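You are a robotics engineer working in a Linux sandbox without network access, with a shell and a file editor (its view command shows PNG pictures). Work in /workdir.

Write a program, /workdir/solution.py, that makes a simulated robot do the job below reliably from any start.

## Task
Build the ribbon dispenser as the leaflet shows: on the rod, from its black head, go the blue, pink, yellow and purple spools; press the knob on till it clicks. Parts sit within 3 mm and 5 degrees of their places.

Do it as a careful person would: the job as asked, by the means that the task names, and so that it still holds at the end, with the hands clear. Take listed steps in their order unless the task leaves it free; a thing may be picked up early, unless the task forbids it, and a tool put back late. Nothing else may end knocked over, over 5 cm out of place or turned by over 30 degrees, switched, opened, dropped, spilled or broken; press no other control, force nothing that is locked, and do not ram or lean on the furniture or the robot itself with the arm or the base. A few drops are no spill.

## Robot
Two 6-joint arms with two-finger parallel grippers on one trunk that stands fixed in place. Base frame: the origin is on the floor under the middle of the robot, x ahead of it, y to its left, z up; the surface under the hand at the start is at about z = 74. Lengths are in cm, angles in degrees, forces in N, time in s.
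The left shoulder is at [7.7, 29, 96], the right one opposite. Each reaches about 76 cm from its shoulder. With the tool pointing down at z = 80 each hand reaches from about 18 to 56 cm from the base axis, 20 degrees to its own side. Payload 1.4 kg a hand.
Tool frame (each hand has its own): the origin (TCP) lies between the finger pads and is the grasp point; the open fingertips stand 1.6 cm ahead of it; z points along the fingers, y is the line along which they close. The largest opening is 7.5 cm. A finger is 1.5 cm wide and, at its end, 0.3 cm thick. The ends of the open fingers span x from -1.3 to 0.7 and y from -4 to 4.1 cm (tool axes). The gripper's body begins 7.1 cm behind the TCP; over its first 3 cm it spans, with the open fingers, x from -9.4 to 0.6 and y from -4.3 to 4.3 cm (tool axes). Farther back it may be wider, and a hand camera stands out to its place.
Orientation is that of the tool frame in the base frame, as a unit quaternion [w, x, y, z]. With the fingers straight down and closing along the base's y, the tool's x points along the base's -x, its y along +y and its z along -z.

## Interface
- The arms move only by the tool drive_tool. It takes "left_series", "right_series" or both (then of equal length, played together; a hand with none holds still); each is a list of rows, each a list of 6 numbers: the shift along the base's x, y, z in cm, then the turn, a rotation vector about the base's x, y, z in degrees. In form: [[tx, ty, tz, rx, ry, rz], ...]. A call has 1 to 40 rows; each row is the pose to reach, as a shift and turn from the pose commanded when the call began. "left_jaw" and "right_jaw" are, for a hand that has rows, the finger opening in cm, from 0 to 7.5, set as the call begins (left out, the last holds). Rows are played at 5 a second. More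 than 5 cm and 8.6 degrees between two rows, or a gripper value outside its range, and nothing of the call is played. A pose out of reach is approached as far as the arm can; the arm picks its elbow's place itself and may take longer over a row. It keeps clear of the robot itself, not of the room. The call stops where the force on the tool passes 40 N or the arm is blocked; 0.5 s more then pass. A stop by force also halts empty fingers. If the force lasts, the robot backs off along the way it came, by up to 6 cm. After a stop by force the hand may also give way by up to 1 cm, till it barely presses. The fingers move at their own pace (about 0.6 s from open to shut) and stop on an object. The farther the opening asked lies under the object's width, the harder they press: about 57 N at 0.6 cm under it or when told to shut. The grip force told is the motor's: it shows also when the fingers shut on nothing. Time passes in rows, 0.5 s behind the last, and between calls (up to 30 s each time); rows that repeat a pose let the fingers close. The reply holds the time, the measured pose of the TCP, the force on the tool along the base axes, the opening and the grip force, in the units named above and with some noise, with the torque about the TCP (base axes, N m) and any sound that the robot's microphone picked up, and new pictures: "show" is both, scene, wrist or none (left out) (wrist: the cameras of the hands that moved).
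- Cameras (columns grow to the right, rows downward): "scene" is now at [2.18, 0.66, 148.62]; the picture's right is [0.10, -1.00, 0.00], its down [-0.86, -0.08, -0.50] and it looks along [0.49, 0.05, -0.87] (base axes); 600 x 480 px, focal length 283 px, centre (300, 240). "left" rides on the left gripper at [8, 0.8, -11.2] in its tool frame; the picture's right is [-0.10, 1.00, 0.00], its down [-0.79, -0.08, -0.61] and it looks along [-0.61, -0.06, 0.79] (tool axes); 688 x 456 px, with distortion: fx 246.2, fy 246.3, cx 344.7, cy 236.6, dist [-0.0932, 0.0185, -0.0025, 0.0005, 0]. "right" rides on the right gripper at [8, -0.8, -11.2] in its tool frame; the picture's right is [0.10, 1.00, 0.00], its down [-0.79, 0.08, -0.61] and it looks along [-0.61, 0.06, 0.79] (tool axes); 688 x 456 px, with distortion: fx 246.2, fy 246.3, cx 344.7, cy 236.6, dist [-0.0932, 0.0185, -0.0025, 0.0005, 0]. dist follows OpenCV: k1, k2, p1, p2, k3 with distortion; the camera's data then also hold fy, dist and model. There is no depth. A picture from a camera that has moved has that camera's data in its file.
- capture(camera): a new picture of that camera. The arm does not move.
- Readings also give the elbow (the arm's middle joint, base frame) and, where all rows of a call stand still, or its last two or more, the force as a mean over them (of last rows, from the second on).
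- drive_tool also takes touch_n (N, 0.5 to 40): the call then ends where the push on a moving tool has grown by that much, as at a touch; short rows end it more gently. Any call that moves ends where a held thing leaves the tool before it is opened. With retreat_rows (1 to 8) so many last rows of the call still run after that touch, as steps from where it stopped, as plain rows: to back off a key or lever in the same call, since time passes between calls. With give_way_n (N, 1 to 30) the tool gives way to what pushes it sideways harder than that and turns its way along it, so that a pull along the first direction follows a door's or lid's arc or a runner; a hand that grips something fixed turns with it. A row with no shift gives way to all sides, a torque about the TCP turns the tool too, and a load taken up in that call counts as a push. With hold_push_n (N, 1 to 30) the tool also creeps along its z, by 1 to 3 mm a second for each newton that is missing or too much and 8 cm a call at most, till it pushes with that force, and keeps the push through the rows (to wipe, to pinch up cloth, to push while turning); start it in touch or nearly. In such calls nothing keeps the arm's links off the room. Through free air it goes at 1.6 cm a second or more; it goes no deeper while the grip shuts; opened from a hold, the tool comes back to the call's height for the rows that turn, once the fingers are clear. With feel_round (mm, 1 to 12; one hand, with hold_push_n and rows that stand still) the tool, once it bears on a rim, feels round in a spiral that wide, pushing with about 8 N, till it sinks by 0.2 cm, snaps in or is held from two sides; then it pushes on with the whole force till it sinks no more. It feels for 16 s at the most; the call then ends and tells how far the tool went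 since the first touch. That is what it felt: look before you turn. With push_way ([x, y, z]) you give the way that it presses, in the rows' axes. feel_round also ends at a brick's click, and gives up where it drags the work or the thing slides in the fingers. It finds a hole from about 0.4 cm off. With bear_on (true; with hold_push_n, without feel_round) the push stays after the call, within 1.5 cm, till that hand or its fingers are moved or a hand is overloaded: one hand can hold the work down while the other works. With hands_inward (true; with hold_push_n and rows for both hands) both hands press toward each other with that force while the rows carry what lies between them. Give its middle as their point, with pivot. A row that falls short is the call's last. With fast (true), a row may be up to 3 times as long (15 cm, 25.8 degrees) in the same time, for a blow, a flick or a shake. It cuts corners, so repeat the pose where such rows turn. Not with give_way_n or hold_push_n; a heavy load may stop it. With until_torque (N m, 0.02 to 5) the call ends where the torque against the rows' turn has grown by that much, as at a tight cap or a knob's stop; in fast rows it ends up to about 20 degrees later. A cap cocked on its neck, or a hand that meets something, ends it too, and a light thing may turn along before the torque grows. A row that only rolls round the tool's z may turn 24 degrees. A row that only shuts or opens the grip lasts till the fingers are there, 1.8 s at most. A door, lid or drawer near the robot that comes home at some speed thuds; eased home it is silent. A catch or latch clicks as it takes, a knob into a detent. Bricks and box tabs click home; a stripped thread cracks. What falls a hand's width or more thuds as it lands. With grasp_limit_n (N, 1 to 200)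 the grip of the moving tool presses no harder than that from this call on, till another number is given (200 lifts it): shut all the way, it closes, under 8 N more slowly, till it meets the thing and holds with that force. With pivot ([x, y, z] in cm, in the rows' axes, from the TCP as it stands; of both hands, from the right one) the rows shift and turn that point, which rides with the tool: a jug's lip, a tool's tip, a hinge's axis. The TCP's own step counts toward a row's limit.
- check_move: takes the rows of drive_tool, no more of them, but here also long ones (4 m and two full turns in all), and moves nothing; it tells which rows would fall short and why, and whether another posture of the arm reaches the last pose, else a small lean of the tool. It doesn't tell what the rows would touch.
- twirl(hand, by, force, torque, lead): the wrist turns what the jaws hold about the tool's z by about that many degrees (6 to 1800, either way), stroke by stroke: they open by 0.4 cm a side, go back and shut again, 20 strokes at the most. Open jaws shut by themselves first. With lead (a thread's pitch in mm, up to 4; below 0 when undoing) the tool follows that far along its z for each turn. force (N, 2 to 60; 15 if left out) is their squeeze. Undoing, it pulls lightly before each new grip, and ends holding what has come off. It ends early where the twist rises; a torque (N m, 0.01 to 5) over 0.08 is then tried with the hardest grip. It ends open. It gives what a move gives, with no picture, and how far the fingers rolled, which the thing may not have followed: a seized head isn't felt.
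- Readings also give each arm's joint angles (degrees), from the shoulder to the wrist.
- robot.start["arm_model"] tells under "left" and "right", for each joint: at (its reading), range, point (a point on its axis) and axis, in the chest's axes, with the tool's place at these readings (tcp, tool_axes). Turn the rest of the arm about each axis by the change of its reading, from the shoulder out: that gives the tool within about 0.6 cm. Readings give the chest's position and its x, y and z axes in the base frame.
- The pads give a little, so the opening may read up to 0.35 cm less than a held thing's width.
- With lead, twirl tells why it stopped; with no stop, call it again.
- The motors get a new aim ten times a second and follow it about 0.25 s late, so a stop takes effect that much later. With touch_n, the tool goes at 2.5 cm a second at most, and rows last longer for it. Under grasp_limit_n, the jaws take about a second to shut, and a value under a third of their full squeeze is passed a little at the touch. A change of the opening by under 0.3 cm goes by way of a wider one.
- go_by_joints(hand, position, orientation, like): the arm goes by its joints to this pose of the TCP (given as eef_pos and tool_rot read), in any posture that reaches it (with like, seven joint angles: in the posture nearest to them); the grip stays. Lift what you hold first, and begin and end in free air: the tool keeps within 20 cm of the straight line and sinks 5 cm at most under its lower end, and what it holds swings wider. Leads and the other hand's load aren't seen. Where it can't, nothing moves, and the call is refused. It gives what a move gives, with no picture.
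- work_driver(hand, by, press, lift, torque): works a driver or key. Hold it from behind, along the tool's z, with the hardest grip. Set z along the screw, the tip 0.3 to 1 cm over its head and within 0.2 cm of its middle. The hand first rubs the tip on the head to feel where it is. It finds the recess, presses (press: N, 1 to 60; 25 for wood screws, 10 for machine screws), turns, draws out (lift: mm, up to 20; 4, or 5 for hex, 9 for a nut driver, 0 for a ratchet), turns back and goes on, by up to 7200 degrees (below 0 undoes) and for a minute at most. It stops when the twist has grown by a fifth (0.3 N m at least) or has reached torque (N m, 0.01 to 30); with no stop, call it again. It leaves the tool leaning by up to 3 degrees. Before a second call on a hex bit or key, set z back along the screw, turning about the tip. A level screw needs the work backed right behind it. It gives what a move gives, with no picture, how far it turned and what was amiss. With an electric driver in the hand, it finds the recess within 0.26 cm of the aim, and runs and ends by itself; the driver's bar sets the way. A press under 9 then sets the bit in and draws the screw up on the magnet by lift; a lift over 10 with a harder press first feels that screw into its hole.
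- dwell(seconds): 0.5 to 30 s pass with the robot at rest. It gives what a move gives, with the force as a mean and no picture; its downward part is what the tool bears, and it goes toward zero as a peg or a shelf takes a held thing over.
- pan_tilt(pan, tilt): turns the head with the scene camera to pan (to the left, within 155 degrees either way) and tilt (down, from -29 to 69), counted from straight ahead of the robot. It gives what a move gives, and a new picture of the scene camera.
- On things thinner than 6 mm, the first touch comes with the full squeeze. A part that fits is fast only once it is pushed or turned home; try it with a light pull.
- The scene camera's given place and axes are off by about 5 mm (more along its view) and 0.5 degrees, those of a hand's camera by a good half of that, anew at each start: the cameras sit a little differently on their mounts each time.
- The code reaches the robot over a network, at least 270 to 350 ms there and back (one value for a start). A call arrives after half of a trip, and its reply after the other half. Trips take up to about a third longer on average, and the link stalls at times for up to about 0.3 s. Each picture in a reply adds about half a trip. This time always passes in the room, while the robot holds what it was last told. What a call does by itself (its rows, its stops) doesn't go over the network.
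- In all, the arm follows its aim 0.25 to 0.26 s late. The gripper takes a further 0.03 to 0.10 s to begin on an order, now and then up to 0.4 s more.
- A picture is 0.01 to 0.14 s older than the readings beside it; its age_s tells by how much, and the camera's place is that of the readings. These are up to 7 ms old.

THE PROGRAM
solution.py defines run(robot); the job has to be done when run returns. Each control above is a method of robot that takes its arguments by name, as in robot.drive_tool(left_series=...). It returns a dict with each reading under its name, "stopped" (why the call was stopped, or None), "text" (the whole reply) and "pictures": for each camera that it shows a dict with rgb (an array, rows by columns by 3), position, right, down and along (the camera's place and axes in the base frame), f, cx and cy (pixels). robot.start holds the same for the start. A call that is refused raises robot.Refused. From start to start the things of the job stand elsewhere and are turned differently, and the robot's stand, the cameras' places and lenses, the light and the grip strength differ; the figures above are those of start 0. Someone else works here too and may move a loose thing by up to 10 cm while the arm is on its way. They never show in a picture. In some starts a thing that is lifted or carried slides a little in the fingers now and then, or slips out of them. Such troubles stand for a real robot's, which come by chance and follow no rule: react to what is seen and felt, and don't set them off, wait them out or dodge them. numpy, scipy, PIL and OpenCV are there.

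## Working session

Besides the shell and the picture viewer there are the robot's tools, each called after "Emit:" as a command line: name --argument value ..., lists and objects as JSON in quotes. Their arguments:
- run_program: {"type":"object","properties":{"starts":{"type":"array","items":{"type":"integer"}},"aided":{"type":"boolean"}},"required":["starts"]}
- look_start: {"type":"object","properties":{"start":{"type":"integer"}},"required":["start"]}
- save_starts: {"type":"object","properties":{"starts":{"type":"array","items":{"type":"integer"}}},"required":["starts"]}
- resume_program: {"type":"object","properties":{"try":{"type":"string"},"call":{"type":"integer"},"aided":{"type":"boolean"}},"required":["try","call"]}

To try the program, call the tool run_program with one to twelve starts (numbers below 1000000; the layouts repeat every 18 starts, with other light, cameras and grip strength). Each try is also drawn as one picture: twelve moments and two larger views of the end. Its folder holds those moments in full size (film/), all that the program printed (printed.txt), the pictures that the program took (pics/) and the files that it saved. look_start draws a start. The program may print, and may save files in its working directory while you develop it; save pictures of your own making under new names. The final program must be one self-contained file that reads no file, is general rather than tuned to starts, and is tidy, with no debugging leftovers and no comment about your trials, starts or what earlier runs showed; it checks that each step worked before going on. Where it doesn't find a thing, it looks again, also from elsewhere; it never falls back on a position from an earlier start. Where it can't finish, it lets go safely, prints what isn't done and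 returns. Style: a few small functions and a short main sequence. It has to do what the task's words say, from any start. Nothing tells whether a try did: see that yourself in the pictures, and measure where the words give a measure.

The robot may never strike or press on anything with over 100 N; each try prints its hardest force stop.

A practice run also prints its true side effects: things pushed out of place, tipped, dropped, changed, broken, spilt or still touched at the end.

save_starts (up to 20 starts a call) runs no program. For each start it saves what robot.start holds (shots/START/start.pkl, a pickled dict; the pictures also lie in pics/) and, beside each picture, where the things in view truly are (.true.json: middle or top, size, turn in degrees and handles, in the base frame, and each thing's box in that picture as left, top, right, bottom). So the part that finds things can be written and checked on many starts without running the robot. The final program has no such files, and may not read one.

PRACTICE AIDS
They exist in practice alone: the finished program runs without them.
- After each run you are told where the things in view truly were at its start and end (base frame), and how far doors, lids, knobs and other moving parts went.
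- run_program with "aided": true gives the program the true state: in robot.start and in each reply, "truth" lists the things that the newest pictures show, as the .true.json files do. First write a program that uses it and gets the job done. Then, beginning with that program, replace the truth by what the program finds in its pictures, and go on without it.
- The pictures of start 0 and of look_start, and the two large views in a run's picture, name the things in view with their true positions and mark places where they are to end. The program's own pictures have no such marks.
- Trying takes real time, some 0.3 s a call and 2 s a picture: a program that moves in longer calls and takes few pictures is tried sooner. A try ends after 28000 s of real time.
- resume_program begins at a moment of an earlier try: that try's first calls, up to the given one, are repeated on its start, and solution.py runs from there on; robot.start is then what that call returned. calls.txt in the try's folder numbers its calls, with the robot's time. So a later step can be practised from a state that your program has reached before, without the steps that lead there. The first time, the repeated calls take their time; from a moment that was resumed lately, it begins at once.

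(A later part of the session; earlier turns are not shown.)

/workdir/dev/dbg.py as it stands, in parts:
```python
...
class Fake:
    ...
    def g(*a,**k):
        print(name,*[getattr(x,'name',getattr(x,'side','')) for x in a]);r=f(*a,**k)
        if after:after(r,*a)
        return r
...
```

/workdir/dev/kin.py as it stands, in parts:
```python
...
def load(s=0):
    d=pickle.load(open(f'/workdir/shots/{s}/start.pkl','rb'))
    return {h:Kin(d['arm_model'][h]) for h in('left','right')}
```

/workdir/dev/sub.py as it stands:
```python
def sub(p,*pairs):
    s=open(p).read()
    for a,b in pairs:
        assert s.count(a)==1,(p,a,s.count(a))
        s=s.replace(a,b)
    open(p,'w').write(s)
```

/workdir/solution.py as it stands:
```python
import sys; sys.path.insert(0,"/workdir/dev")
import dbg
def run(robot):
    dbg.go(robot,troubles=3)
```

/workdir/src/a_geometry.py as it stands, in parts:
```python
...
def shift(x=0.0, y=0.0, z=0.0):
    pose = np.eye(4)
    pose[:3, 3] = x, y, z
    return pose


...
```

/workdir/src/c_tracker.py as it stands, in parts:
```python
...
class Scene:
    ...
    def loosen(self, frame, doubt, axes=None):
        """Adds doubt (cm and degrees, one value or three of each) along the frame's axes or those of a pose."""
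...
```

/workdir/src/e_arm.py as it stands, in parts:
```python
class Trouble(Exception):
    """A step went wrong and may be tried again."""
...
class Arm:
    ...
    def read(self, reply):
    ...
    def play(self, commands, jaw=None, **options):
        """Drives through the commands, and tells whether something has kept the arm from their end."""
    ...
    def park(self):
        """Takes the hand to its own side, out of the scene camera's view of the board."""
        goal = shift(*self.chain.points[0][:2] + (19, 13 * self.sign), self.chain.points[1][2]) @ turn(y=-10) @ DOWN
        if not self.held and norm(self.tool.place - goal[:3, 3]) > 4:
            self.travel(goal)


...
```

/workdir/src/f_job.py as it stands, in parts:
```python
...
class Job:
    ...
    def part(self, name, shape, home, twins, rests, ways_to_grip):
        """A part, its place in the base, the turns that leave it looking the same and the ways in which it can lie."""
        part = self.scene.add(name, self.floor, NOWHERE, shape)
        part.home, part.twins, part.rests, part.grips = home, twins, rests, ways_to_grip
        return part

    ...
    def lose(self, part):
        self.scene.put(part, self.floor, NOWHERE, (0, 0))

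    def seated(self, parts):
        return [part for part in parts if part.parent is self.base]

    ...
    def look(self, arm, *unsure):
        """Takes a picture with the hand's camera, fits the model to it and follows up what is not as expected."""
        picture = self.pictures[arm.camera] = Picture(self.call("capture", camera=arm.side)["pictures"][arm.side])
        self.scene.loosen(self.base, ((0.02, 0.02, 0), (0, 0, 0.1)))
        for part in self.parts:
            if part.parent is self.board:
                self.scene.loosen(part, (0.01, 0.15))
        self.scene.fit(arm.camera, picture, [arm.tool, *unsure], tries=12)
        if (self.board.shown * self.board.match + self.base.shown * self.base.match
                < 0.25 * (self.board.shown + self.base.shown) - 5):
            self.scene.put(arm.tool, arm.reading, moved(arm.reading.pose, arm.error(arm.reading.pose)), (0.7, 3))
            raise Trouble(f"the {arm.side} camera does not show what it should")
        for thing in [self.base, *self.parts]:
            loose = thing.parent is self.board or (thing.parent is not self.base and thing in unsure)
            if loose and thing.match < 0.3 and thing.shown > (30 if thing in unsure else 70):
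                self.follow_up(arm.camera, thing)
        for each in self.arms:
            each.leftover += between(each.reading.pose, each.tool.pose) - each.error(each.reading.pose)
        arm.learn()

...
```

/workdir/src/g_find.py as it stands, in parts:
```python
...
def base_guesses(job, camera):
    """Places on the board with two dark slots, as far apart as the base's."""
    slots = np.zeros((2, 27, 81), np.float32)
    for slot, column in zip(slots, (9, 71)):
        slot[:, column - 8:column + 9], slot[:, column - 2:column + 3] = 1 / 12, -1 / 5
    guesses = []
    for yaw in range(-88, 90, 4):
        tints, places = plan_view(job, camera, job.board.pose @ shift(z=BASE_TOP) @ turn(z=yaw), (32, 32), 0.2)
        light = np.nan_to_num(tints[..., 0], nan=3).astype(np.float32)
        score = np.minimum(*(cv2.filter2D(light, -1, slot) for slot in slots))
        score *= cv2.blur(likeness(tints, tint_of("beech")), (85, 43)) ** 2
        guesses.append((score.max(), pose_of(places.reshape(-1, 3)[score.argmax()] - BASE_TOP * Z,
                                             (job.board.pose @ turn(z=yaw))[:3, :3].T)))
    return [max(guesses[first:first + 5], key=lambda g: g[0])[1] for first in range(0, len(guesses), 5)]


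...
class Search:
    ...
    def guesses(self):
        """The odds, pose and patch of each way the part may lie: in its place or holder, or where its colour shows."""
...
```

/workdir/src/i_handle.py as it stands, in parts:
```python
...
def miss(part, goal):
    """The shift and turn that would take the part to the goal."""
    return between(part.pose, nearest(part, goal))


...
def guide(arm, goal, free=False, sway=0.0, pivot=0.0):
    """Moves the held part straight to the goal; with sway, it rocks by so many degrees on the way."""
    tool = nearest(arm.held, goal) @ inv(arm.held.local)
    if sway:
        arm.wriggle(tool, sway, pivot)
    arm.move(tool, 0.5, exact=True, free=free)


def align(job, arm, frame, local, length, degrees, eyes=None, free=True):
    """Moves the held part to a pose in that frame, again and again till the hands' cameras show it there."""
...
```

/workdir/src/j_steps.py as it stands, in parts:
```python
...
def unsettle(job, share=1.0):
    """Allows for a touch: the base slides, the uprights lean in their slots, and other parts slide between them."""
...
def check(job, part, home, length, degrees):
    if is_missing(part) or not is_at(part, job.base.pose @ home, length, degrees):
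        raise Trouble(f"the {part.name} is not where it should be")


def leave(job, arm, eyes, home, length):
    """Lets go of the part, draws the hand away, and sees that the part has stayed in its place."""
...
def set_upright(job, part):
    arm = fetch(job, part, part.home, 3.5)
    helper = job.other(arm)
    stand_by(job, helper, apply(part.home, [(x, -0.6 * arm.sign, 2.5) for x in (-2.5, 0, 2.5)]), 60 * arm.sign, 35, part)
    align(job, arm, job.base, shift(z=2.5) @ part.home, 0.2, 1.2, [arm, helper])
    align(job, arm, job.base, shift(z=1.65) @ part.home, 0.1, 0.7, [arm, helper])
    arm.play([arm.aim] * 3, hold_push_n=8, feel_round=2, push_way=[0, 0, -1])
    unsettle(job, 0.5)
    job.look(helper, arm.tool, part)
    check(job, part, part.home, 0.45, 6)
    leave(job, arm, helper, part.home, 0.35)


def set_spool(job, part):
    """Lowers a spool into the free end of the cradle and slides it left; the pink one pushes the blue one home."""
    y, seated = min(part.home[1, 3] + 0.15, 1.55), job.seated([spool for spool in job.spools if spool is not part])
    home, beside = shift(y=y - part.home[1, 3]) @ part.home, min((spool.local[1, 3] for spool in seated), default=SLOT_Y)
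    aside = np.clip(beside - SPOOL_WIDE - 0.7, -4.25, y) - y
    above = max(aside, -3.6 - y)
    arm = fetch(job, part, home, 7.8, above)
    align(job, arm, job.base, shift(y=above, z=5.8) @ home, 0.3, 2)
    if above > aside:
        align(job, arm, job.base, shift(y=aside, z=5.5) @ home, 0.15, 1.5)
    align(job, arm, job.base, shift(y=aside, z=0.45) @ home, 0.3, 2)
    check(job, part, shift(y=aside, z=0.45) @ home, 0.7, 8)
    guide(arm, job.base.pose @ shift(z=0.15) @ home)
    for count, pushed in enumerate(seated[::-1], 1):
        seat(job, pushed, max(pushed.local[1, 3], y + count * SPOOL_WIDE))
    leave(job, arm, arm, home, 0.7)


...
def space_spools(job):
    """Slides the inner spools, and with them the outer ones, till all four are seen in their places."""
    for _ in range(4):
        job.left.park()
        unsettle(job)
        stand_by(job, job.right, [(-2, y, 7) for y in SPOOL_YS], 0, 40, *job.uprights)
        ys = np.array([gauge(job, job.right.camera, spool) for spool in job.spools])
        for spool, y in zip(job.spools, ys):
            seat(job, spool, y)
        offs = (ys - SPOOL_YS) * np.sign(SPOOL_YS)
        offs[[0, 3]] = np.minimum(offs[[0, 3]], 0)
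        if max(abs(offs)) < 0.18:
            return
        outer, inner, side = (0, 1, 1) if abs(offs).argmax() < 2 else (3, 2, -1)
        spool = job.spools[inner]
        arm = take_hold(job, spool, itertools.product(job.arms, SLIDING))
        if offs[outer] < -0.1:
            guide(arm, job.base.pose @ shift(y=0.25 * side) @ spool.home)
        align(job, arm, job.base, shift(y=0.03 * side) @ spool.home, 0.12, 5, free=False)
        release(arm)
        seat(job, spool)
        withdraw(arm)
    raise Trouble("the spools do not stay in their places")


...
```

```bash
cd /workdir && cat > /tmp/t.py <<'E'
import pickle,glob
last=None
for f in sorted(glob.glob('runs/026_start7/l00[0-7]*.pkl')):
    st,aft,side,u,pic,truth=pickle.load(open(f,'rb'))
    t=[x['centre'] for x in truth if x['name'].startswith('blue')]
    print(f[-8:-4],side[0],t,end=' | ')
E
python3 /tmp/t.py; dev/lg 026_start7 129 140 | cut -c1-150
```

```text
0004 l [[51.0, -15.0, 75.9]] | 0006 l [[51.0, -15.0, 75.9]] | 0009 r [[51.0, -15.0, 75.9]] | 0011 r [[51.0, -15.0, 75.9]] | 0014 l [[51.0, -15.0, 75.9]] | 0016 l [[51.0, -15.0, 75.9]] | 0020 l [[51.0, -15.0, 75.9]] | 0022 r [[51.0, -15.0, 75.9]] | 0024 l [[51.0, -15.0, 75.9]] | 0025 r [[51.0, -15.0, 75.9]] | 0027 l [[51.0, -15.0, 75.9]] | 0028 r [[51.0, -15.0, 75.9]] | 0030 l [[51.0, -15.0, 75.9]] | 0031 r [[51.0, -15.0, 75.9]] | 0033 l [[51.0, -15.0, 75.9]] | 0034 r [[51.0, -15.0, 75.9]] | 0036 l [[51.0, -15.0, 75.9]] | 0037 r [[51.0, -15.0, 75.9]] | 0039 r [[51.0, -15.0, 75.9]] | 0042 r [[51.0, -15.0, 75.9]] | 0045 l [[51.0, -15.0, 75.9]] | 0047 l [[51.0, -15.0, 75.9]] | 0051 l [[51.0, -15.0, 75.9]] | 0054 r [[51.0, -15.0, 75.9]] | 0056 l [[51.0, -15.0, 75.9]] | 0057 r [[51.0, -15.0, 75.9]] | 0059 l [[51.0, -15.0, 75.9]] | 0060 r [[51.0, -15.0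, 75.9]] | 0062 l [[51.0, -15.0, 75.9]] | 0063 r [[51.0, -15.0, 75.9]] | 0065 r [[51.0, -15.0, 75.9]] | 0068 r [[51.0, -15.0, 75.9]] | 0071 r [[50.2, -19.6, 75.9]] | 0078 r [[50.2, -19.6, 75.9]] | STEP 2 set_upright True call 68 t224 cpu48 peg-6.09 peg6.10 | tTrue-6.1 base.0
set_spool blue spool
regrip blue spool 
pick blue spool 
 [69] l drive 32 t261 lag [-.04 -.13 -.62 .22 .8 .69] w2.21 [2 2 1]
 [70] r drive 26 t268 lag [-.1 -.11 .07 -.07 .61 .5] w6.85 [0 0 1]
spot camera blue spool
 True .51 [3.82 -29.63 1.31 .07 -.14 .25]
 FOLLOW blue spool 168 .00 .78 [-.78 -4.55 0 -.2 .03 -.03]
 [71] look r [.18 .4 -.04 .11 -.14 .45] boar 111/.64 base 157/.74 blue 168/.78
set_spool: the blue spool is no longer where it was
recover 
```

```bash
cd /workdir && cat dev/sub.py && cat > /tmp/e.py <<'E'
import sys;sys.path.insert(0,'dev')
from sub import sub
sub('src/j_steps.py',('''    align(job, arm, job.base, shift(z=1.65) @ part.home, 0.1, 0.7, [arm, helper])
    arm.play([arm.aim] * 3, hold_push_n=8, feel_round=2, push_way=[0, 0, -1])
    unsettle(job, 0.5)
    job.look(helper, arm.tool, part)
    check(job, part, part.home, 0.45, 6)
    leave(''','''    for sway in (0, 1.0, 1.8):
        align(job, arm, job.base, shift(z=1.7) @ part.home, 0.1, 0.7, [arm, helper])
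        guide(arm, job.base.pose @ shift(z=0.85) @ part.home, sway=sway, pivot=UPRIGHT_TOP)
        unsettle(job, 0.5)
        if miss(part, job.base.pose @ part.home)[2] > -1.1:
            break
    else:
        raise Trouble("the upright does not go into its slot")
    guide(arm, job.base.pose @ shift(z=0.1) @ part.home)
    job.scene.loosen(part, ((0.15, 0.02, 0.15), (0.2, 2, 0.2)), arm.tool.pose)
    job.look(helper, arm.tool, part)
    check(job, part, part.home, 0.6, 6)
    leave('''),
('''        if offs[outer] < -0.1:
            guide(arm, job.base.pose @ shift(y=0.25 * side) @ spool.home)
        align(job, arm, job.base, shift(y=0.03 * side) @ spool.home, 0.12, 5, free=False)
''','''        job.scene.put(spool, arm.tool, job.base.pose @ shift(y=offs[inner] * side) @ spool.home, (0.02, 0.1))
        for beyond in (0.22 * (offs[outer] < -0.1), 0, 0):
            guide(arm, job.base.pose @ shift(y=beyond * side) @ spool.home, free=True)
'''),
('max(abs(offs)) < 0.18','max(abs(offs)) < 0.13 + 0.03 * attempt'),
('''    for _ in range(4):
        job.left.park()''','''    for attempt in range(4):
        job.left.park()'''),
('min(part.home[1, 3] + 0.15, 1.55), job','np.interp(part.home[1, 3], (-4.2, -1.4, 1.4), (-4.15, -1.4, 1.55)), job'),
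)
sub('src/f_job.py',('''        if (self.board.shown * self.board.match + self.base.shown * self.base.match
                < 0.25 * (self.board.shown + self.base.shown) - 5):
''','''        if max((thing.match for thing in (self.board, self.base) if thing.shown > 40), default=1) < 0.25:
'''),
('''        for each in self.arms:
            each.leftover''','''        if self.base.shown > 90 and self.base.match < 0.2:
            if not self.seated(self.parts):
                self.lose(self.base)
            raise Trouble("the base is no longer where it was")
        for each in self.arms:
            each.leftover'''))
sub('src/g_find.py',('''    """Places on the board with two dark slots, as far apart as the base's."""''','''    """Places on the board with two dark slots, as far apart as the base's, and places round its last one."""'''),
('''    return [max(guesses[first:first + 5], key=lambda g: g[0])[1] for first in range(0, len(guesses), 5)]
''','''    return ([max(guesses[first:first + 5], key=lambda g: g[0])[1] for first in range(0, len(guesses), 5)]
            + [job.base.pose @ shift(x, y) for x, y in itertools.product(np.arange(-3, 4, 1.5), repeat=2)])
'''))
E
python3 /tmp/e.py; cat > dev/build <<'E'
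#!/bin/bash
cd /workdir && python3 - <<'P'
import glob
t='\n\n'.join(open(f).read() for f in sorted(glob.glob('src/[a-z]_*.py')))
t=''.join(l for l in t.splitlines(True) if '# DEV' not in l)
open('solution.py','w').write(t);compile(t,'s','exec');print(t.count('\n'),'lines')
P
E
chmod +x dev/build; grep -n "y, seated" src/j_steps.py; dev/go "troubles=4"
```

```text
def sub(p,*pairs):
    s=open(p).read()
    for a,b in pairs:
        assert s.count(a)==1,(p,a,s.count(a))
        s=s.replace(a,b)
    open(p,'w').write(s)
67:    y, seated = np.interp(part.home[1, 3], (-4.2, -1.4, 1.4), (-4.15, -1.4, 1.55)), job.seated([spool for spool in job.spools if spool is not part])
```

Emit:
run_program --starts '[1,2,3,13]' --aided true

```text
start 1: the program ran to its end; ended at 1005 s after 339 calls; force stops 0; side effects: ribbon board is still touched; picture: runs/027_start1/film.png
truly, at the start (base frame, cm): dispenser upright middle [55.0, 6.5, 80.0], turned -90.0 degrees; dispenser upright middle [55.0, 12.5, 80.0], turned -90.0 degrees; blue ribbon spool middle [56.0, -35.0, 75.9], turned -90.0 degrees; pink ribbon spool middle [47.5, -26.0, 75.9], turned -90.0 degrees; yellow ribbon spool middle [56.0, -26.0, 75.9], turned -90.0 degrees; purple ribbon spool middle [47.5, -35.0, 75.9], turned -90.0 degrees; steel spool rod middle [45.7, 13.1, 76.6], turned 0.0 degrees; dispenser handle middle [45.5, -8.0, 75.2], turned -90.0 degrees; red rod knob middle [45.5, -20.0, 75.5], turned -90.0 degrees; dispenser base middle [55.0, -10.0, 76.1], turned -90.0 degrees; ribbon project board middle [51.5, -10.0, 75.5], turned -90.0 degrees; red napkin middle [46.4, -59.5, 75.7], its own corners [[52.9, -49.8, 74.5], [48.7, -56.4, 74.0], [38.7, -69.0, 74.1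], [50.9, -58.3, 77.8]], 28% lying open; dispenser leaflet middle [74.7, -13.8, 87.3], turned -93.0 degrees
truly, at the end (base frame, cm): dispenser upright middle [55.0, -16.1, 80.6], turned -90.0 degrees; dispenser upright middle [55.0, -3.9, 80.6], turned -90.0 degrees; blue ribbon spool middle [55.0, -5.7, 79.7], turned 0.0 degrees; pink ribbon spool middle [55.0, -8.5, 79.7], turned 0.0 degrees; yellow ribbon spool middle [55.0, -11.4, 79.7], turned 0.0 degrees; purple ribbon spool middle [55.0, -14.3, 79.7], turned 0.0 degrees; steel spool rod middle [55.1, -9.7, 79.6], turned 0.0 degrees; dispenser handle middle [45.5, -8.0, 75.2], turned -90.0 degrees; red rod knob middle [49.9, -19.3, 75.8], turned -59.0 degrees; ribbon project board middle [51.5, -10.0, 75.5], turned -90.0 degrees; dispenser base middle [55.0, -10.0, 76.1], turned -90.0 degrees; dispenser leaflet middle [74.7, -13.8, 87.3], turned -93.0 degrees; red napkin middle [46.4, -59.5, 75.7], its own corners [[52.9, -49.8, 74.5], [48.7, -56.4, 74.0], [38.7, -69.0, 74.1], [50.9, -58.3, 77.8]], 28% lying open; folded cream t-shirt middle [66.6, -58.8, 75.0], turned -91.0 degrees; folded cream t-shirt middle [67.3, -59.3, 77.1], turned -89.0 degrees

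start 2: the program ran to its end; ended at 594 s after 261 calls; force stops 0; side effects: rd upright1 is still touched; picture: runs/027_start2/film.png
truly, at the start (base frame, cm): dispenser upright middle [50.0, 6.5, 80.0], turned -90.0 degrees; dispenser upright middle [50.0, 12.5, 80.0], turned -90.0 degrees; blue ribbon spool middle [51.0, -35.0, 75.9], turned -90.0 degrees; pink ribbon spool middle [42.5, -26.0, 75.9], turned -90.0 degrees; yellow ribbon spool middle [51.0, -26.0, 75.9], turned -90.0 degrees; purple ribbon spool middle [42.5, -35.0, 75.9], turned -90.0 degrees; steel spool rod middle [40.7, 13.1, 76.6], turned 0.0 degrees; dispenser handle middle [40.5, -8.0, 75.2], turned -90.0 degrees; red rod knob middle [40.5, -20.0, 75.5], turned -90.0 degrees; dispenser base middle [50.0, -10.0, 76.1], turned -90.0 degrees; ribbon project board middle [46.5, -10.0, 75.5], turned -90.0 degrees
truly, at the end (base frame, cm): dispenser upright middle [50.0, 6.6, 80.0], turned -90.0 degrees; dispenser upright middle [49.9, -15.6, 82.0], turned -95.0 degrees; blue ribbon spool middle [51.0, -34.9, 75.9], turned -90.0 degrees; pink ribbon spool middle [42.5, -25.9, 75.9], turned -90.0 degrees; yellow ribbon spool middle [51.0, -25.9, 75.9], turned -90.0 degrees; purple ribbon spool middle [42.5, -34.9, 75.9], turned -90.0 degrees; steel spool rod middle [40.7, 13.2, 76.6], turned 0.0 degrees; dispenser handle middle [40.5, -7.9, 75.2], turned -90.0 degrees; red rod knob middle [40.5, -19.9, 75.5], turned -90.0 degrees; dispenser base middle [49.9, -9.6, 76.1], turned -91.0 degrees; ribbon project board middle [46.5, -9.9, 75.5], turned -90.0 degrees; dispenser leaflet middle [70.0, -1.2, 87.3], turned -86.0 degrees; red napkin middle [41.4, -59.5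, 75.7], its own corners [[47.9, -49.8, 74.5], [43.7, -56.4, 74.0], [33.7, -69.0, 74.1], [45.9, -58.3, 77.8]], 28% lying open; folded cream t-shirt middle [61.6, -58.8, 75.0], turned -91.0 degrees; folded cream t-shirt middle [62.3, -59.3, 77.1], turned -89.0 degrees

start 3: the program ran to its end; ended at 538 s after 202 calls; force stops 0; side effects: rd upright1 is still touched; rd upright1 does not stay where it was left; picture: runs/027_start3/film.png
truly, at the start (base frame, cm): dispenser upright middle [50.0, 16.5, 80.0], turned -90.0 degrees; dispenser upright middle [50.0, 22.5, 80.0], turned -90.0 degrees; blue ribbon spool middle [51.0, -25.0, 75.9], turned -90.0 degrees; pink ribbon spool middle [42.5, -16.0, 75.9], turned -90.0 degrees; yellow ribbon spool middle [51.0, -16.0, 75.9], turned -90.0 degrees; purple ribbon spool middle [42.5, -25.0, 75.9], turned -90.0 degrees; steel spool rod middle [40.7, 23.1, 76.6], turned 0.0 degrees; dispenser handle middle [40.5, 2.0, 75.2], turned -90.0 degrees; red rod knob middle [31.1, 5.0, 74.9], turned 178.0 degrees; red napkin middle [41.4, -49.5, 75.7], its own corners [[47.9, -39.8, 74.5], [43.7, -46.4, 74.0], [33.7, -59.0, 74.1], [45.9, -48.3, 77.8]], 28% lying open; ribbon project board middle [46.5, 0.0, 75.5], turned -90.0 degrees; dispenser base middle [50.0, 0.0, 76.1], turned -90.0 degrees; folded cream t-shirt middle [62.3, -49.3, 77.1], turned -89.0 degrees; folded cream t-shirt middle [61.6, -48.8, 75.0], turned -91.0 degrees
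truly, at the end (base frame, cm): dispenser upright middle [50.0, 16.5, 80.0], turned -90.0 degrees; dispenser upright middle [53.4, -6.0, 79.9], turned -90.0 degrees; blue ribbon spool middle [51.0, -25.0, 75.9], turned -90.0 degrees; pink ribbon spool middle [42.5, -16.0, 75.9], turned -90.0 degrees; yellow ribbon spool middle [51.0, -16.0, 75.9], turned -90.0 degrees; purple ribbon spool middle [42.5, -25.0, 75.9], turned -90.0 degrees; steel spool rod middle [40.7, 23.1, 76.6], turned 0.0 degrees; dispenser handle middle [40.5, 2.0, 75.2], turned -90.0 degrees; red rod knob middle [31.1, 5.0, 74.9], turned 178.0 degrees; dispenser base middle [50.1, -0.1, 76.1], turned -90.0 degrees; ribbon project board middle [46.5, 0.0, 75.5], turned -90.0 degrees; dispenser leaflet middle [74.9, -10.5, 87.3], turned -83.0 degrees; red napkin middle [41.4, -49.5, 75.7], its own corners [[47.9, -39.8, 74.5], [43.7, -46.4, 74.0], [33.7, -59.0, 74.1], [45.9, -48.3, 77.8]], 28% lying open; folded cream t-shirt middle [61.6, -48.8, 75.0], turned -91.0 degrees; folded cream t-shirt middle [62.3, -49.3, 77.1], turned -89.0 degrees

start 13: the program ran to its end; ended at 694 s after 226 calls; force stops 0; side effects: rd purple is still touched; picture: runs/027_start13/film.png
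truly, at the start (base frame, cm): dispenser upright middle [40.0, 26.5, 80.0], turned -90.0 degrees; dispenser upright middle [40.0, 32.5, 80.0], turned -90.0 degrees; blue ribbon spool middle [41.0, -15.0, 75.9], turned -90.0 degrees; pink ribbon spool middle [32.5, -6.0, 75.9], turned -90.0 degrees; yellow ribbon spool middle [41.0, -6.0, 75.9], turned -90.0 degrees; purple ribbon spool middle [32.5, -15.0, 75.9], turned -90.0 degrees; steel spool rod middle [30.7, 33.1, 76.6], turned 0.0 degrees; dispenser handle middle [21.3, 22.6, 74.6], turned 86.0 degrees; red rod knob middle [30.5, 0.0, 75.5], turned -90.0 degrees; ribbon project board middle [36.5, 10.0, 75.5], turned -90.0 degrees; dispenser base middle [40.0, 10.0, 76.1], turned -90.0 degrees; dispenser leaflet middle [62.2, 1.8, 87.3], turned -93.0 degrees; red napkin middle [31.4, -39.5, 75.7], its own corners [[38.0, -29.8, 74.5], [33.7, -36.4, 74.0], [23.7, -49.0, 74.1], [35.9, -38.3, 77.8]], 28% lying open
truly, at the end (base frame, cm): dispenser upright middle [40.0, 16.1, 80.6], turned -90.0 degrees; dispenser upright middle [40.0, 3.9, 80.6], turned -90.0 degrees; blue ribbon spool middle [40.0, 14.1, 79.7], turned 0.0 degrees; pink ribbon spool middle [40.0, 11.4, 79.7], turned 0.0 degrees; yellow ribbon spool middle [40.0, 8.5, 79.7], turned 180.0 degrees; purple ribbon spool middle [32.5, -15.0, 76.1], turned -90.0 degrees; steel spool rod middle [30.7, 33.1, 76.6], turned 0.0 degrees; dispenser handle middle [21.3, 22.6, 74.6], turned 86.0 degrees; red rod knob middle [30.5, 0.0, 75.5], turned -90.0 degrees; red napkin middle [31.4, -39.5, 75.7], its own corners [[38.0, -29.8, 74.5], [33.7, -36.4, 74.0], [23.7, -49.0, 74.1], [35.9, -38.3, 77.8]], 28% lying open; dispenser base middle [40.0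, 10.0, 76.1], turned -90.0 degrees; ribbon project board middle [36.5, 10.0, 75.5], turned -90.0 degrees; folded cream t-shirt middle [51.7, -38.8, 75.0], turned -91.0 degrees; folded cream t-shirt middle [52.3, -39.3, 77.1], turned -89.0 degrees; dispenser leaflet middle [62.2, 1.8, 87.3], turned -93.0 degrees
```

```bash
cd /workdir; dev/sm 027_start1 027_start2 027_start3 027_start13
```

```text
== 027_start1
55:STEP 0 survey True call 13 t74 cpu34 | 
125:STEP 1 set_upright True call 67 t195 cpu43 peg-6.10 | R-6.1
176:STEP 2 set_upright True call 106 t294 cpu51 peg-6.09 peg6.10 | R6.1
211:STEP 3 set_spool True call 134 t386 cpu64 peg-6.01 peg6.36 bl1.57 | R6.1 bl1.5
249:STEP 4 set_spool True call 163 t480 cpu80 peg-6.01 peg6.38 bl4.13 pi1.39 | R6.1 bl4.0 pi1.3
284:STEP 5 set_spool True call 190 t573 cpu100 peg-6.03 peg6.31 bl4.10 pi1.41 ye-1.49 | R6.1 bl4.0 pi1.3 ye-1.4
328:STEP 6 set_spool True call 223 t669 cpu114 peg-6.06 peg6.27 bl4.09 pi1.46 ye-1.43 pu-4.06 | R6.1 bl4.0 pi1.3 ye-1.4 pu-4.3
333:GAUGE [3.96, 1.34, -1.4, -4.34] R6.1 bl4.0 pi1.3 ye-1.4 pu-4.3
348: FOLLOW handle 160 .30 .77 [-.01 .39 .02 .81 5.3 .57]
350:GAUGE [4.18, 1.38, -1.4, -4.34] R6.1 bl4.2 pi1.4 ye-1.4 pu-4.3
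351:STEP 7 space_spools True call 238 t716 cpu119 peg-6.21 peg6.13 bl4.18 pi1.38 ye-1.40 pu-4.34 | R6.1 bl4.2 pi1.4 ye-1.4 pu-4.3
420:STEP 8 set_rod True call 284 t841 cpu133 peg-6.00 peg6.10 bl4.15 pi1.52 ye-1.53 pu-4.10 ro6.70 | R6.1 bl4.3 pi1.5 ye-1.4 pu-4.
430: [292] drive_tool ["right hand out of reach, approached as far as the arm can: row 1 (row 1: the arm can't take that pose from
432:set_knob: the fingers missed the knob
447:set_knob: the fingers missed the knob
463:set_knob: the fingers missed the knob
478:set_knob: the fingers missed the knob
494:set_knob: the fingers missed the knob
495:GAVE UP
== 027_start2
55:STEP 0 survey True call 13 t75 cpu35 | 
60: [17] drive_tool ['right hand out of reach, approached as far as the arm can: row 7 (row 7: the arm is stretched; short by .3 c
61: [18] drive_tool ['right hand out of reach, approached as far as the arm can: row 2 (row 2: the arm is stretched; short by .4 c
62: [19] drive_tool ['right hand out of reach, approached as far as the arm can: row 1 (row 1: the arm is stretched; short by .6 c
63: [20] drive_tool ['right hand out of reach, approached as far as the arm can: row 1 (row 1: the arm is stretched; short by .4 c
65:set_upright: the right arm was stopped
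70: [24] drive_tool ['right hand out of reach, approached as far as the arm can: row 4 (row 4: the arm is stretched; short by .6 c
71: [25] drive_tool ['right hand out of reach, approached as far as the arm can: row 2 (row 2: the arm is stretched; short by .4 c
72: [26] drive_tool ['right hand out of reach, approached as far as the arm can: row 1 (row 1: the arm is stretched; short by .9 c
73: [27] drive_tool ['right hand out of reach, approached as far as the arm can: row 1 (row 1: the arm is stretched; short by 2.0 
141:set_upright: the upright does not go into its slot
223:set_upright: the upright does not go into its slot
228: [143] drive_tool ["stopped in row 10 (left hand): the force on the tool changed by as much as was asked; the commanded pose n
241: FOLLOW rod 101 .28 .28 [0 0 0 0 0 0]
313:set_upright: the upright does not go into its slot
387:set_upright: the upright does not go into its slot
388:GAVE UP
== 027_start3
52:STEP 0 survey True call 12 t70 cpu32 | 
106:set_upright: the upright does not go into its slot
152:set_upright: the upright does not go into its slot
198:set_upright: the upright does not go into its slot
203: [124] drive_tool ["stopped in row 10 (left hand): the force on the tool changed by as much as was asked; the commanded pose n
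216: FOLLOW upright 112 .26 .33 [-.26 .15 -.99 1.76 .06 .99]
217: FOLLOW upright 134 .13 .63 [-.25 .11 .19 2.41 .49 -4.93]
219:set_upright: the upright is no longer where it was
231: FOLLOW upright 107 .24 .32 [.04 -.09 -.01 .23 -.27 -2.89]
236: FOLLOW upright 67 .23 .25 [.25 0 .02 .07 .2 .02]
244: FOLLOW upright 104 .09 .09 [0 0 0 0 0 0]
248: FOLLOW upright 104 .08 .08 [0 0 0 0 0 0]
253: FOLLOW upright 104 .12 .12 [0 0 0 0 0 0]
258: FOLLOW upright 106 .11 .11 [0 0 0 0 0 0]
263: FOLLOW upright 105 .09 .09 [0 0 0 0 0 0]
268: FOLLOW upright 104 .24 .24 [0 0 0 0 0 0]
273: FOLLOW upright 105 .08 .08 [0 0 0 0 0 0]
278: FOLLOW upright 105 .25 .25 [0 0 0 0 0 0]
283: FOLLOW upright 102 .10 .10 [0 0 0 0 0 0]
289: FOLLOW upright 104 .24 .24 [0 0 0 0 0 0]
294: FOLLOW upright 98 .16 .16 [0 0 0 0 0 0]
299: FOLLOW upright 108 .21 .21 [0 0 0 0 0 0]
304: FOLLOW upright 97 .13 .13 [0 0 0 0 0 0]
311: FOLLOW upright 91 .10 .10 [0 0 0 0 0 0]
316: FOLLOW upright 107 .20 .20 [0 0 0 0 0 0]
321: FOLLOW upright 106 .11 .11 [0 0 0 0 0 0]
326: FOLLOW upright 106 .21 .21 [0 0 0 0 0 0]
332: FOLLOW upright 81 .10 .10 [0 0 0 0 0 0]
334:set_upright: the upright is not where it should be
335:GAVE UP
== 027_start13
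53:STEP 0 survey True call 13 t77 cpu33 |
59: FOLLOW rod 82 .29 .29 [0 0 0 0 0 0]
64: FOLLOW rod 116 .29 .30 [-.01 .03 -.04 .29 0 0]
101:STEP 1 set_upright True call 44 t147 cpu42 peg-6.10 | L-6.1
110: FOLLOW rod 79 .28 .28 [0 0 0 0 0 0]
146:STEP 2 set_upright True call 76 t220 cpu49 peg-6.08 peg6.10 | L-6.1
182:STEP 3 set_spool True call 103 t316 cpu73 peg-6.03 peg6.36 bl1.51 | L-6.1 bl1.4
216:STEP 4 set_spool True call 128 t400 cpu94 peg-5.99 peg6.34 bl4.19 pi1.44 | L-6.1 bl4.1 pi1.4
252:STEP 5 set_spool True call 157 t508 cpu118 peg-6.22 peg6.02 bl3.96 pi1.40 ye-1.46 | L-6.1 bl4.1 pi1.4 ye-1.5
257: [159] drive_tool ["right hand out of reach, approached as far as the arm can: row 24 (row 24: the arm would meet the robot's 
258: [160] drive_tool ["right hand out of reach, approached as far as the arm can: row 1 (row 1: the arm would meet the robot's bo
259: [161] drive_tool ["right hand out of reach, approached as far as the arm can: row 1 (row 1: the arm would meet the robot's bo
262: [163] drive_tool ["right hand out of reach, approached as far as the arm can: row 1 (row 1: the arm would meet the robot's bo
263: [164] drive_tool ["right hand out of reach, approached as far as the arm can: row 1 (row 1: the arm would meet the robot's bo
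264: [165] drive_tool ["right hand out of reach, approached as far as the arm can: row 1 (row 1: the arm would meet the robot's bo
265: [166] drive_tool ["right hand out of reach, approached as far as the arm can: row 1 (row 1: the arm would meet the robot's bo
267:set_spool: the right arm was stopped
272: [170] drive_tool ["right hand out of reach, approached as far as the arm can: row 1 (row 1: the arm would meet the robot's bo
273: [171] drive_tool ["right hand out of reach, approached as far as the arm can: row 1 (row 1: the arm would meet the robot's bo
274: [172] drive_tool ["right hand out of reach, approached as far as the arm can: row 1 (row 1: the arm would meet the robot's bo
275: [173] drive_tool ["right hand out of reach, approached as far as the arm can: row 1 (row 1: the arm would meet the robot's bo
281: [175] drive_tool ["right hand out of reach, approached as far as the arm can: row 23 (row 23: the arm would meet the robot's 
282: [176] drive_tool ["right hand out of reach, approached as far as the arm can: row 1 (row 1: the arm would meet the robot's bo
283: [177] drive_tool ["right hand out of reach, approached as far as the arm can: row 1 (row 1: the arm would meet the robot's bo
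284: [178] drive_tool ["right hand out of reach, approached as far as the arm can: row 1 (row 1: the arm would meet the robot's bo
287: [180] drive_tool ["right hand out of reach, approached as far as the arm can: row 1 (row 1: the arm would meet the robot's bo
288: [181] drive_tool ["right hand out of reach, approached as far as the arm can: row 1 (row 1: the arm would meet the robot's bo
289: [182] drive_tool ["right hand out of reach, approached as far as the arm can: row 1 (row 1: the arm would meet the robot's bo
290: [183] drive_tool ["right hand out of reach, approached as far as the arm can: row 1 (row 1: the arm would meet the robot's bo
292:set_spool: the right arm was stopped
297: [187] drive_tool ["right hand out of reach, approached as far as the arm can: row 1 (row 1: the arm would meet the robot's bo
298: [188] drive_tool ["right hand out of reach, approached as far as the arm can: row 1 (row 1: the arm would meet the robot's bo
299: [189] drive_tool ["right hand out of reach, approached as far as the arm can: row 1 (row 1: the arm would meet the robot's bo
300: [190] drive_tool ["right hand out of reach, approached as far as the arm can: row 1 (row 1: the arm would meet the robot's bo
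306: [192] drive_tool ["right hand out of reach, approached as far as the arm can: row 22 (row 22: the arm would meet the robot's 
307: [193] drive_tool ["right hand out of reach, approached as far as the arm can: row 1 (row 1: the arm would meet the robot's bo
308: [194] drive_tool ["right hand out of reach, approached as far as the arm can: row 1 (row 1: the arm would meet the robot's bo
309: [195] drive_tool ["right hand out of reach, approached as far as the arm can: row 1 (row 1: the arm would meet the robot's bo
311:set_spool: the right arm was stopped
321: [201] drive_tool ["right hand out of reach, approached as far as the arm can: row 23 (row 23: the arm would meet the robot's 
322: [202] drive_tool ["right hand out of reach, approached as far as the arm can: row 1 (row 1: the arm would meet the robot's bo
323: [203] drive_tool ["right hand out of reach, approached as far as the arm can: row 1 (row 1: the arm would meet the robot's bo
324: [204] drive_tool ["right hand out of reach, approached as far as the arm can: row 1 (row 1: the arm would meet the robot's bo
327: [206] drive_tool ["right hand out of reach, approached as far as the arm can: row 1 (row 1: the arm would meet the robot's bo
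328: [207] drive_tool ["right hand out of reach, approached as far as the arm can: row 2 (row 2: the arm would meet the robot's bo
329: [208] drive_tool ["right hand out of reach, approached as far as the arm can: row 1 (row 1: the arm would meet the robot's bo
334: [213] drive_tool ["right hand out of reach, approached as far as the arm can: row 1 (row 1: the arm would meet the robot's bo
335: [214] drive_tool ["right hand out of reach, approached as far as the arm can: row 1 (row 1: the arm would meet the robot's bo
336: [215] drive_tool ["right hand out of reach, approached as far as the arm can: row 1 (row 1: the arm would meet the robot's bo
337: [216] drive_tool ["right hand out of reach, approached as far as the arm can: row 1 (row 1: the arm would meet the robot's bo
339:set_spool: the right arm was stopped
343: [219] drive_tool ["right hand out of reach, approached as far as the arm can: row 1 (row 1: the arm would meet the robot's bo
344: [220] drive_tool ["right hand out of reach, approached as far as the arm can: row 1 (row 1: the arm would meet the robot's bo
345: [221] drive_tool ["right hand out of reach, approached as far as the arm can: row 1 (row 1: the arm would meet the robot's bo
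346: [222] drive_tool ["right hand out of reach, approached as far as the arm can: row 1 (row 1: the arm would meet the robot's bo
351: [223] drive_tool ["right hand out of reach, approached as far as the arm can: row 1 (row 1: the arm would meet the robot's bo
352: [224] drive_tool ["right hand out of reach, approached as far as the arm can: row 1 (row 1: the arm would meet the robot's bo
353: [225] drive_tool ["right hand out of reach, approached as far as the arm can: row 1 (row 1: the arm would meet the robot's bo
354: [226] drive_tool ["right hand out of reach, approached as far as the arm can: row 1 (row 1: the arm would meet the robot's bo
356:set_spool: the right arm was stopped
357:GAVE UP
```

```bash
cd /workdir && dev/lg 027_start3 53 106 | cut -c1-140; cat dev/zoom.py | head -30
```

```text
set_upright upright
pick upright 
 [13] l drive 28 t78 lag [-.07 -.05 -.01 .12 .15 -.5] w2.59 [-1 0 1]
 [14] look l [-.28 -.04 .03 0 -.05 -.31] boar 205/.71 base 251/.84 upri 107/.48
 [15] l drive 17 t83 lag [.06 .04 0 0 -.07 .16] w2.59 [-1 0 0]
 [16] look l [-.05 -.11 -.03 .06 .14 -.21] boar 212/.69 base 220/.72 upri 68/.53
 [17] l grip 2 t85 lag [.02 .04 .02 .22 -.01 .1] w.90 [0 0 0]
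 [18] l drive 34 t94 lag [-.06 -.14 .08 .07 .45 -.41] w.90 [0 0 -1]
 [19] look l [-.01 0 -.36 .36 .21 0] boar 200/.71 base 285/.84 upri 64/.58
watch right 
 [20] r drive 23 t102 lag [0 -.01 .02 -.45 .08 .02] w.50 [1 -1 0]
 [21] look r [-.45 -.28 .06 -.22 .12 -.13] boar 164/.68 base 219/.72 base 219/.72 upri 104/.59
 [22] l drive 11 t106 lag [-.02 -.01 .13 .03 .15 -.14] w.90 [-1 2 0]
 [23] look l [-.13 -.21 .02 .02 .03 -.15] boar 195/.74 base 289/.84 upri 64/.53
 [24] look r [-.05 -.01 .01 -.01 .04 .02] boar 167/.68 base 207/.71 left 0/.00 upri 104/.57
 miss uprigh [.18 .18 -.14 -.06 -.2 -.2]
 [25] l drive 10 t110 lag [-.03 0 -.05 -.23 -.02 -.03] w.90 [0 1 0]
 [26] look l [.02 .02 -.02 .09 .04 .09] boar 194/.72 base 288/.84 upri 63/.51
 [27] look r [-.03 -.01 .01 -.02 .01 .02] boar 168/.68 base 207/.70 left 0/.00 upri 104/.57
 miss uprigh [.02 -.01 .08 .12 -.07 -.37]
 [28] l drive 11 t115 lag [-.15 .06 -.14 .26 .17 .02] w.90 [1 -1 0]
 [29] look l [.04 .06 -.03 -.07 .02 -.08] boar 189/.76 base 290/.84 upri 63/.43
 [30] look r [-.04 0 .01 -.02 .02 .01] boar 167/.69 base 186/.69 left 0/.00 upri 103/.53
 miss uprigh [.15 -.12 .18 -.18 -.02 -.11]
 [31] l drive 10 t119 lag [.04 -.04 .02 -.07 .03 .14] w.90 [-2 1 -1]
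 [32] look l [-.03 -.03 .03 .07 -.02 .14] boar 191/.77 base 298/.83 upri 63/.51
 [33] look r [.01 -.02 .01 -.11 -.03 -.04] boar 168/.69 base 194/.67 left 0/.00 upri 103/.50
 miss uprigh [-.03 .07 -.08 .01 .04 -.53]
 [34] l drive 10 t124 lag [-.07 -.03 -.17 -.02 .21 -.09] w.90 [2 -1 2]
 [35] look l [.01 0 -.05 0 -.02 .02] boar 187/.76 base 297/.86 upri 61/.52
 [36] look r [-.03 0 0 0 .01 0] boar 168/.69 base 188/.69 left 0/.00 upri 103/.65
 miss uprigh [.11 .06 .25 .03 -.25 -.03]
 [37] l drive 10 t128 lag [-.03 -.02 .07 .07 .1 .07] w.90 [0 0 0]
 [38] look l [0 .06 .02 .02 .06 -.08] boar 190/.77 base 277/.85 upri 62/.48
 [39] look r [-.02 -.01 .01 .1 .04 .04] boar 168/.70 base 193/.69 left 0/.00 upri 103/.53
 miss uprigh [.01 -.06 -.11 -.1 0 -.09]
 [40] l drive 11 t133 lag [.05 .16 .42 .12 -.57 .35] w.90 [-1 0 6]
 [41] l drive 11 t136 lag [-.07 .08 -.08 .14 0 -.02] w.90 [2 0 -1]
 [42] look l [-.04 -.02 -.02 .07 .06 -.01] boar 188/.78 base 286/.84 upri 61/.47
 [43] look r [-.03 0 0 -.09 -.02 -.03] boar 168/.70 base 186/.69 left 0/.00 upri 103/.52
 miss uprigh [.19 -.04 .13 -.24 -.34 -.08]
 [44] l drive 10 t140 lag [-.07 -.09 -.01 -.02 -.02 -.25] w.90 [-1 0 1]
 [45] look l [.11 .1 .04 -.02 .09 .04] boar 187/.78 base 288/.86 upri 62/.48
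 [46] look r [-.02 -.02 0 0 0 -.01] boar 168/.70 base 195/.68 left 0/.00 upri 103/.53
 miss uprigh [-.07 -.01 -.05 .04 .09 .08]
 [47] l drive 33 t149 lag [.24 -.02 .5 .12 -.82 .1] w.90 [0 -1 7]
 [48] l drive 10 t152 lag [.26 -.1 .52 -.04 -1.07 .17] w.90 [-2 2 5]
 [49] l drive 11 t155 lag [0 -.07 -.02 .17 .05 0] w.90 [0 0 0]
 [50] look l [-.01 .03 -.01 -.04 -.03 .1] boar 187/.77 base 293/.83 upri 61/.49
 [51] look r [-.03 .01 .01 .02 0 0] boar 169/.69 base 191/.69 left 0/.00 upri 104/.50
 miss uprigh [.04 .03 .02 -.14 -.08 -.19]
 [52] l drive 33 t164 lag [.26 -.11 .49 .17 -.69 -.28] w.90 [0 -1 8]
 [53] l drive 10 t167 lag [.29 -.07 .51 -.38 -.89 -.11] w.90 [0 0 6]
set_upright: the upright does not go into its slot
import sys; sys.path.insert(0,'/workdir/dev')
from dbg import *
# zoom.py RUN half_px n:frameindex:x,y,z ...   (frame: b=base r=rod k=knob h=handle)
job=resume(None,'/workdir/runs/014_start0/step6.pkl');ims=[];H=int(sys.argv[2]);k=max(1,240//H)
for a in sys.argv[3:]:
    n,f,p=a.split(':');job,arm,pic,u,truth=load_look(sys.argv[1],int(n),job)
    fr={'b':job.base,'r':job.rod,'k':job.knob,'h':job.handle,'B':job.board,'t':arm.tool}[f]
    P=Picture(pic);s=apply(inv(arm.camera.pose)@fr.pose,np.array(eval(p),float));c=P.pixels(s[:2]/s[2]).round().astype(int)
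    c=np.clip(c,H,np.array(pic['rgb'].shape[1::-1])-H)
    im=pic['rgb'][c[1]-H:c[1]+H,c[0]-H:c[0]+H];im=cv2.resize((255*(im/255.)**.55).astype('uint8'),None,fx=k,fy=k,interpolation=cv2.INTER_CUBIC)
    e=Edges(job.scene.frames,arm.camera,P).measure(5);o,t=e.nearest(np.zeros(len(e.flat)),.8)
    for q,tt in zip(P.pixels(e.flat),t):
        u,v=np.round((q-c+H+.5)*k-.5).astype(int)
        if u>0 and v>0:im[v:v+2,u:u+2]=(0,255,0) if tt>.3 else (255,0,255)
    ims.append(im[::-1,::-1,::-1])
while len(ims)%3 and len(ims)>3:ims.append(ims[0]*0)
cv2.imwrite('/workdir/v.png',np.vstack([np.hstack(ims[i:i+3]) for i in range(0,len(ims),3)]))
```

```bash
cd /workdir && cat dev/cmp.py; python3 dev/cmp.py 027_start3 19 52 upright base | cut -c1-200; python3 dev/zoom.py 027_start3 60 39:b:0,-6.1,2.5 38:b:0,-6.1,2.5 46:b:0,-6.1,2.5
```

```text
import sys; sys.path.insert(0,'/workdir/dev')
from dbg import *
# cmp.py RUN from to names...
job=resume(None,'/workdir/runs/014_start0/step6.pkl')
run=sys.argv[1];names=sys.argv[4:]
MID={'base':(0,0,1.5),'board':(0,0,.9),'upright':(0,0,5.2),'rod':(0,0,6.35)}
for f in sorted(glob.glob(f'/workdir/runs/{run}/l0*.pkl')):
    n=int(f[-8:-4])
    if not int(sys.argv[2])<=n<=int(sys.argv[3]):continue
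    job,arm,pic,u,truth=load_look(run,n,job)
    out=[]
    for nm in names:
        for fr in [f for f in job.scene.frames if f.name.startswith(nm)]:
            e=apply(fr.pose,MID.get(fr.name,(0,0,0)))
            ts=[np.array(t['centre']) for t in truth or [] if nm in t['name']]
            t=min(ts,key=lambda t:norm(t-e)) if ts else None
            out.append(f"{nm[:3]} {(e-job.base.place*(nm!='base')).round(2)}"+(f" err{(e-t).round(2)}" if t is not None else ''))
    print(n,arm.side[0],' | '.join(out).replace('  ',' ').replace('  ',' ').replace('[ ','[').replace(' ]',']'))
19 l upr [-0.12 -6.27 9.25] err[0.28 0.49 0.03] | upr [-0.02 16.59 5.49] err[0.28 0.55 0.08] | bas [50.3 0.46 76.09] err[0.3 0.46 -0.01]
21 r upr [-0.18 -6.18 9.2] err[0.29 0.53 0.09] | upr [0.01 16.59 5.48] err[0.28 0.6 0.07] | bas [50.27 0.51 76.09] err[0.27 0.51 -0.01]
23 l upr [-0.19 -6.29 8.66] err[0.29 0.5 0.05] | upr [-0.02 16.62 5.48] err[0.27 0.62 0.07] | bas [50.29 0.49 76.09] err[0.29 0.49 -0.01]
24 r upr [-0.18 -6.27 8.65] err[0.29 0.53 0.04] | upr [0.01 16.62 5.47] err[0.29 0.62 0.06] | bas [50.28 0.5 76.09] err[0.28 0.5 -0.01]
26 l upr [-0.04 -6.07 8.44] err[0.24 0.52 0.13] | upr [-0.01 16.64 5.47] err[0.27 0.64 0.06] | bas [50.28 0.5 76.09] err[0.28 0.5 -0.01]
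27 r upr [-0.03 -6.07 8.42] err[0.24 0.54 0.12] | upr [0.03 16.65 5.45] err[0.3 0.65 0.05] | bas [50.27 0.51 76.09] err[0.27 0.51 -0.01]
29 l upr [-0.16 -5.95 7.53] err[0.21 0.54 0.03] | upr [0.01 16.68 5.45] err[0.28 0.67 0.05] | bas [50.27 0.49 76.09] err[0.27 0.49 -0.01]
30 r upr [-0.16 -5.99 7.52] err[0.2 0.51 0.02] | upr [0.04 16.68 5.44] err[0.3 0.68 0.04] | bas [50.26 0.5 76.09] err[0.26 0.5 -0.01]
32 l upr [-0.01 -6.17 7.79] err[0.26 0.53 0.08] | upr [0.03 16.69 5.44] err[0.29 0.69 0.04] | bas [50.26 0.5 76.09] err[0.26 0.5 -0.01]
33 r upr [0. -6.16 7.78] err[0.26 0.54 0.08] | upr [0.05 16.69 5.43] err[0.31 0.7 0.03] | bas [50.26 0.51 76.09] err[0.26 0.51 -0.01]
35 l upr [-0.13 -6.12 7.48] err[0.24 0.58 0.07] | upr [0.04 16.71 5.43] err[0.3 0.71 0.03] | bas [50.27 0.5 76.1] err[0.27 0.5 -0.]
36 r upr [-0.11 -6.15 7.46] err[0.25 0.55 0.05] | upr [0.06 16.72 5.43] err[0.32 0.72 0.02] | bas [50.26 0.5 76.1] err[0.26 0.5 -0.]
38 l upr [-0.04 -6.04 7.82] err[0.22 0.56 0.11] | upr [0.05 16.74 5.43] err[0.31 0.73 0.02] | bas [50.26 0.49 76.1] err[0.26 0.49 -0.]
39 r upr [-0.03 -6.04 7.81] err[0.23 0.57 0.11] | upr [0.07 16.73 5.42] err[0.32 0.74 0.01] | bas [50.26 0.51 76.1] err[0.26 0.51 -0.]
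42 l upr [-0.2 -5.99 7.59] err[0.16 0.59 0.09] | upr [0.06 16.75 5.42] err[0.32 0.74 0.01] | bas [50.26 0.49 76.1] err[0.26 0.49 -0.]
43 r upr [-0.18 -6.07 7.58] err[0.18 0.52 0.08] | upr [0.07 16.75 5.41] err[0.33 0.74 0.01] | bas [50.26 0.5 76.1] err[0.26 0.5 -0.]
45 l upr [0.04 -6.08 7.76] err[0.2 0.6 0.05] | upr [0.07 16.77 5.41] err[0.33 0.76 0.01] | bas [50.26 0.49 76.1] err[0.26 0.49 -0.]
46 r upr [0.05 -6.08 7.75] err[0.2 0.62 0.05] | upr [0.08 16.76 5.41] err[0.34 0.76 0.] | bas [50.25 0.5 76.1] err[0.25 0.5 -0.]
50 l upr [-0.02 -6.12 7.69] err[0.24 0.57 0.09] | upr [0.08 16.78 5.41] err[0.34 0.77 0.] | bas [50.26 0.49 76.1] err[0.26 0.49 -0.]
51 r upr [-0.04 -6.14 7.68] err[0.22 0.56 0.08] | upr [0.09 16.78 5.4] err[0.34 0.77 -0.] | bas [50.26 0.5 76.1] err[0.26 0.5 -0.]
```

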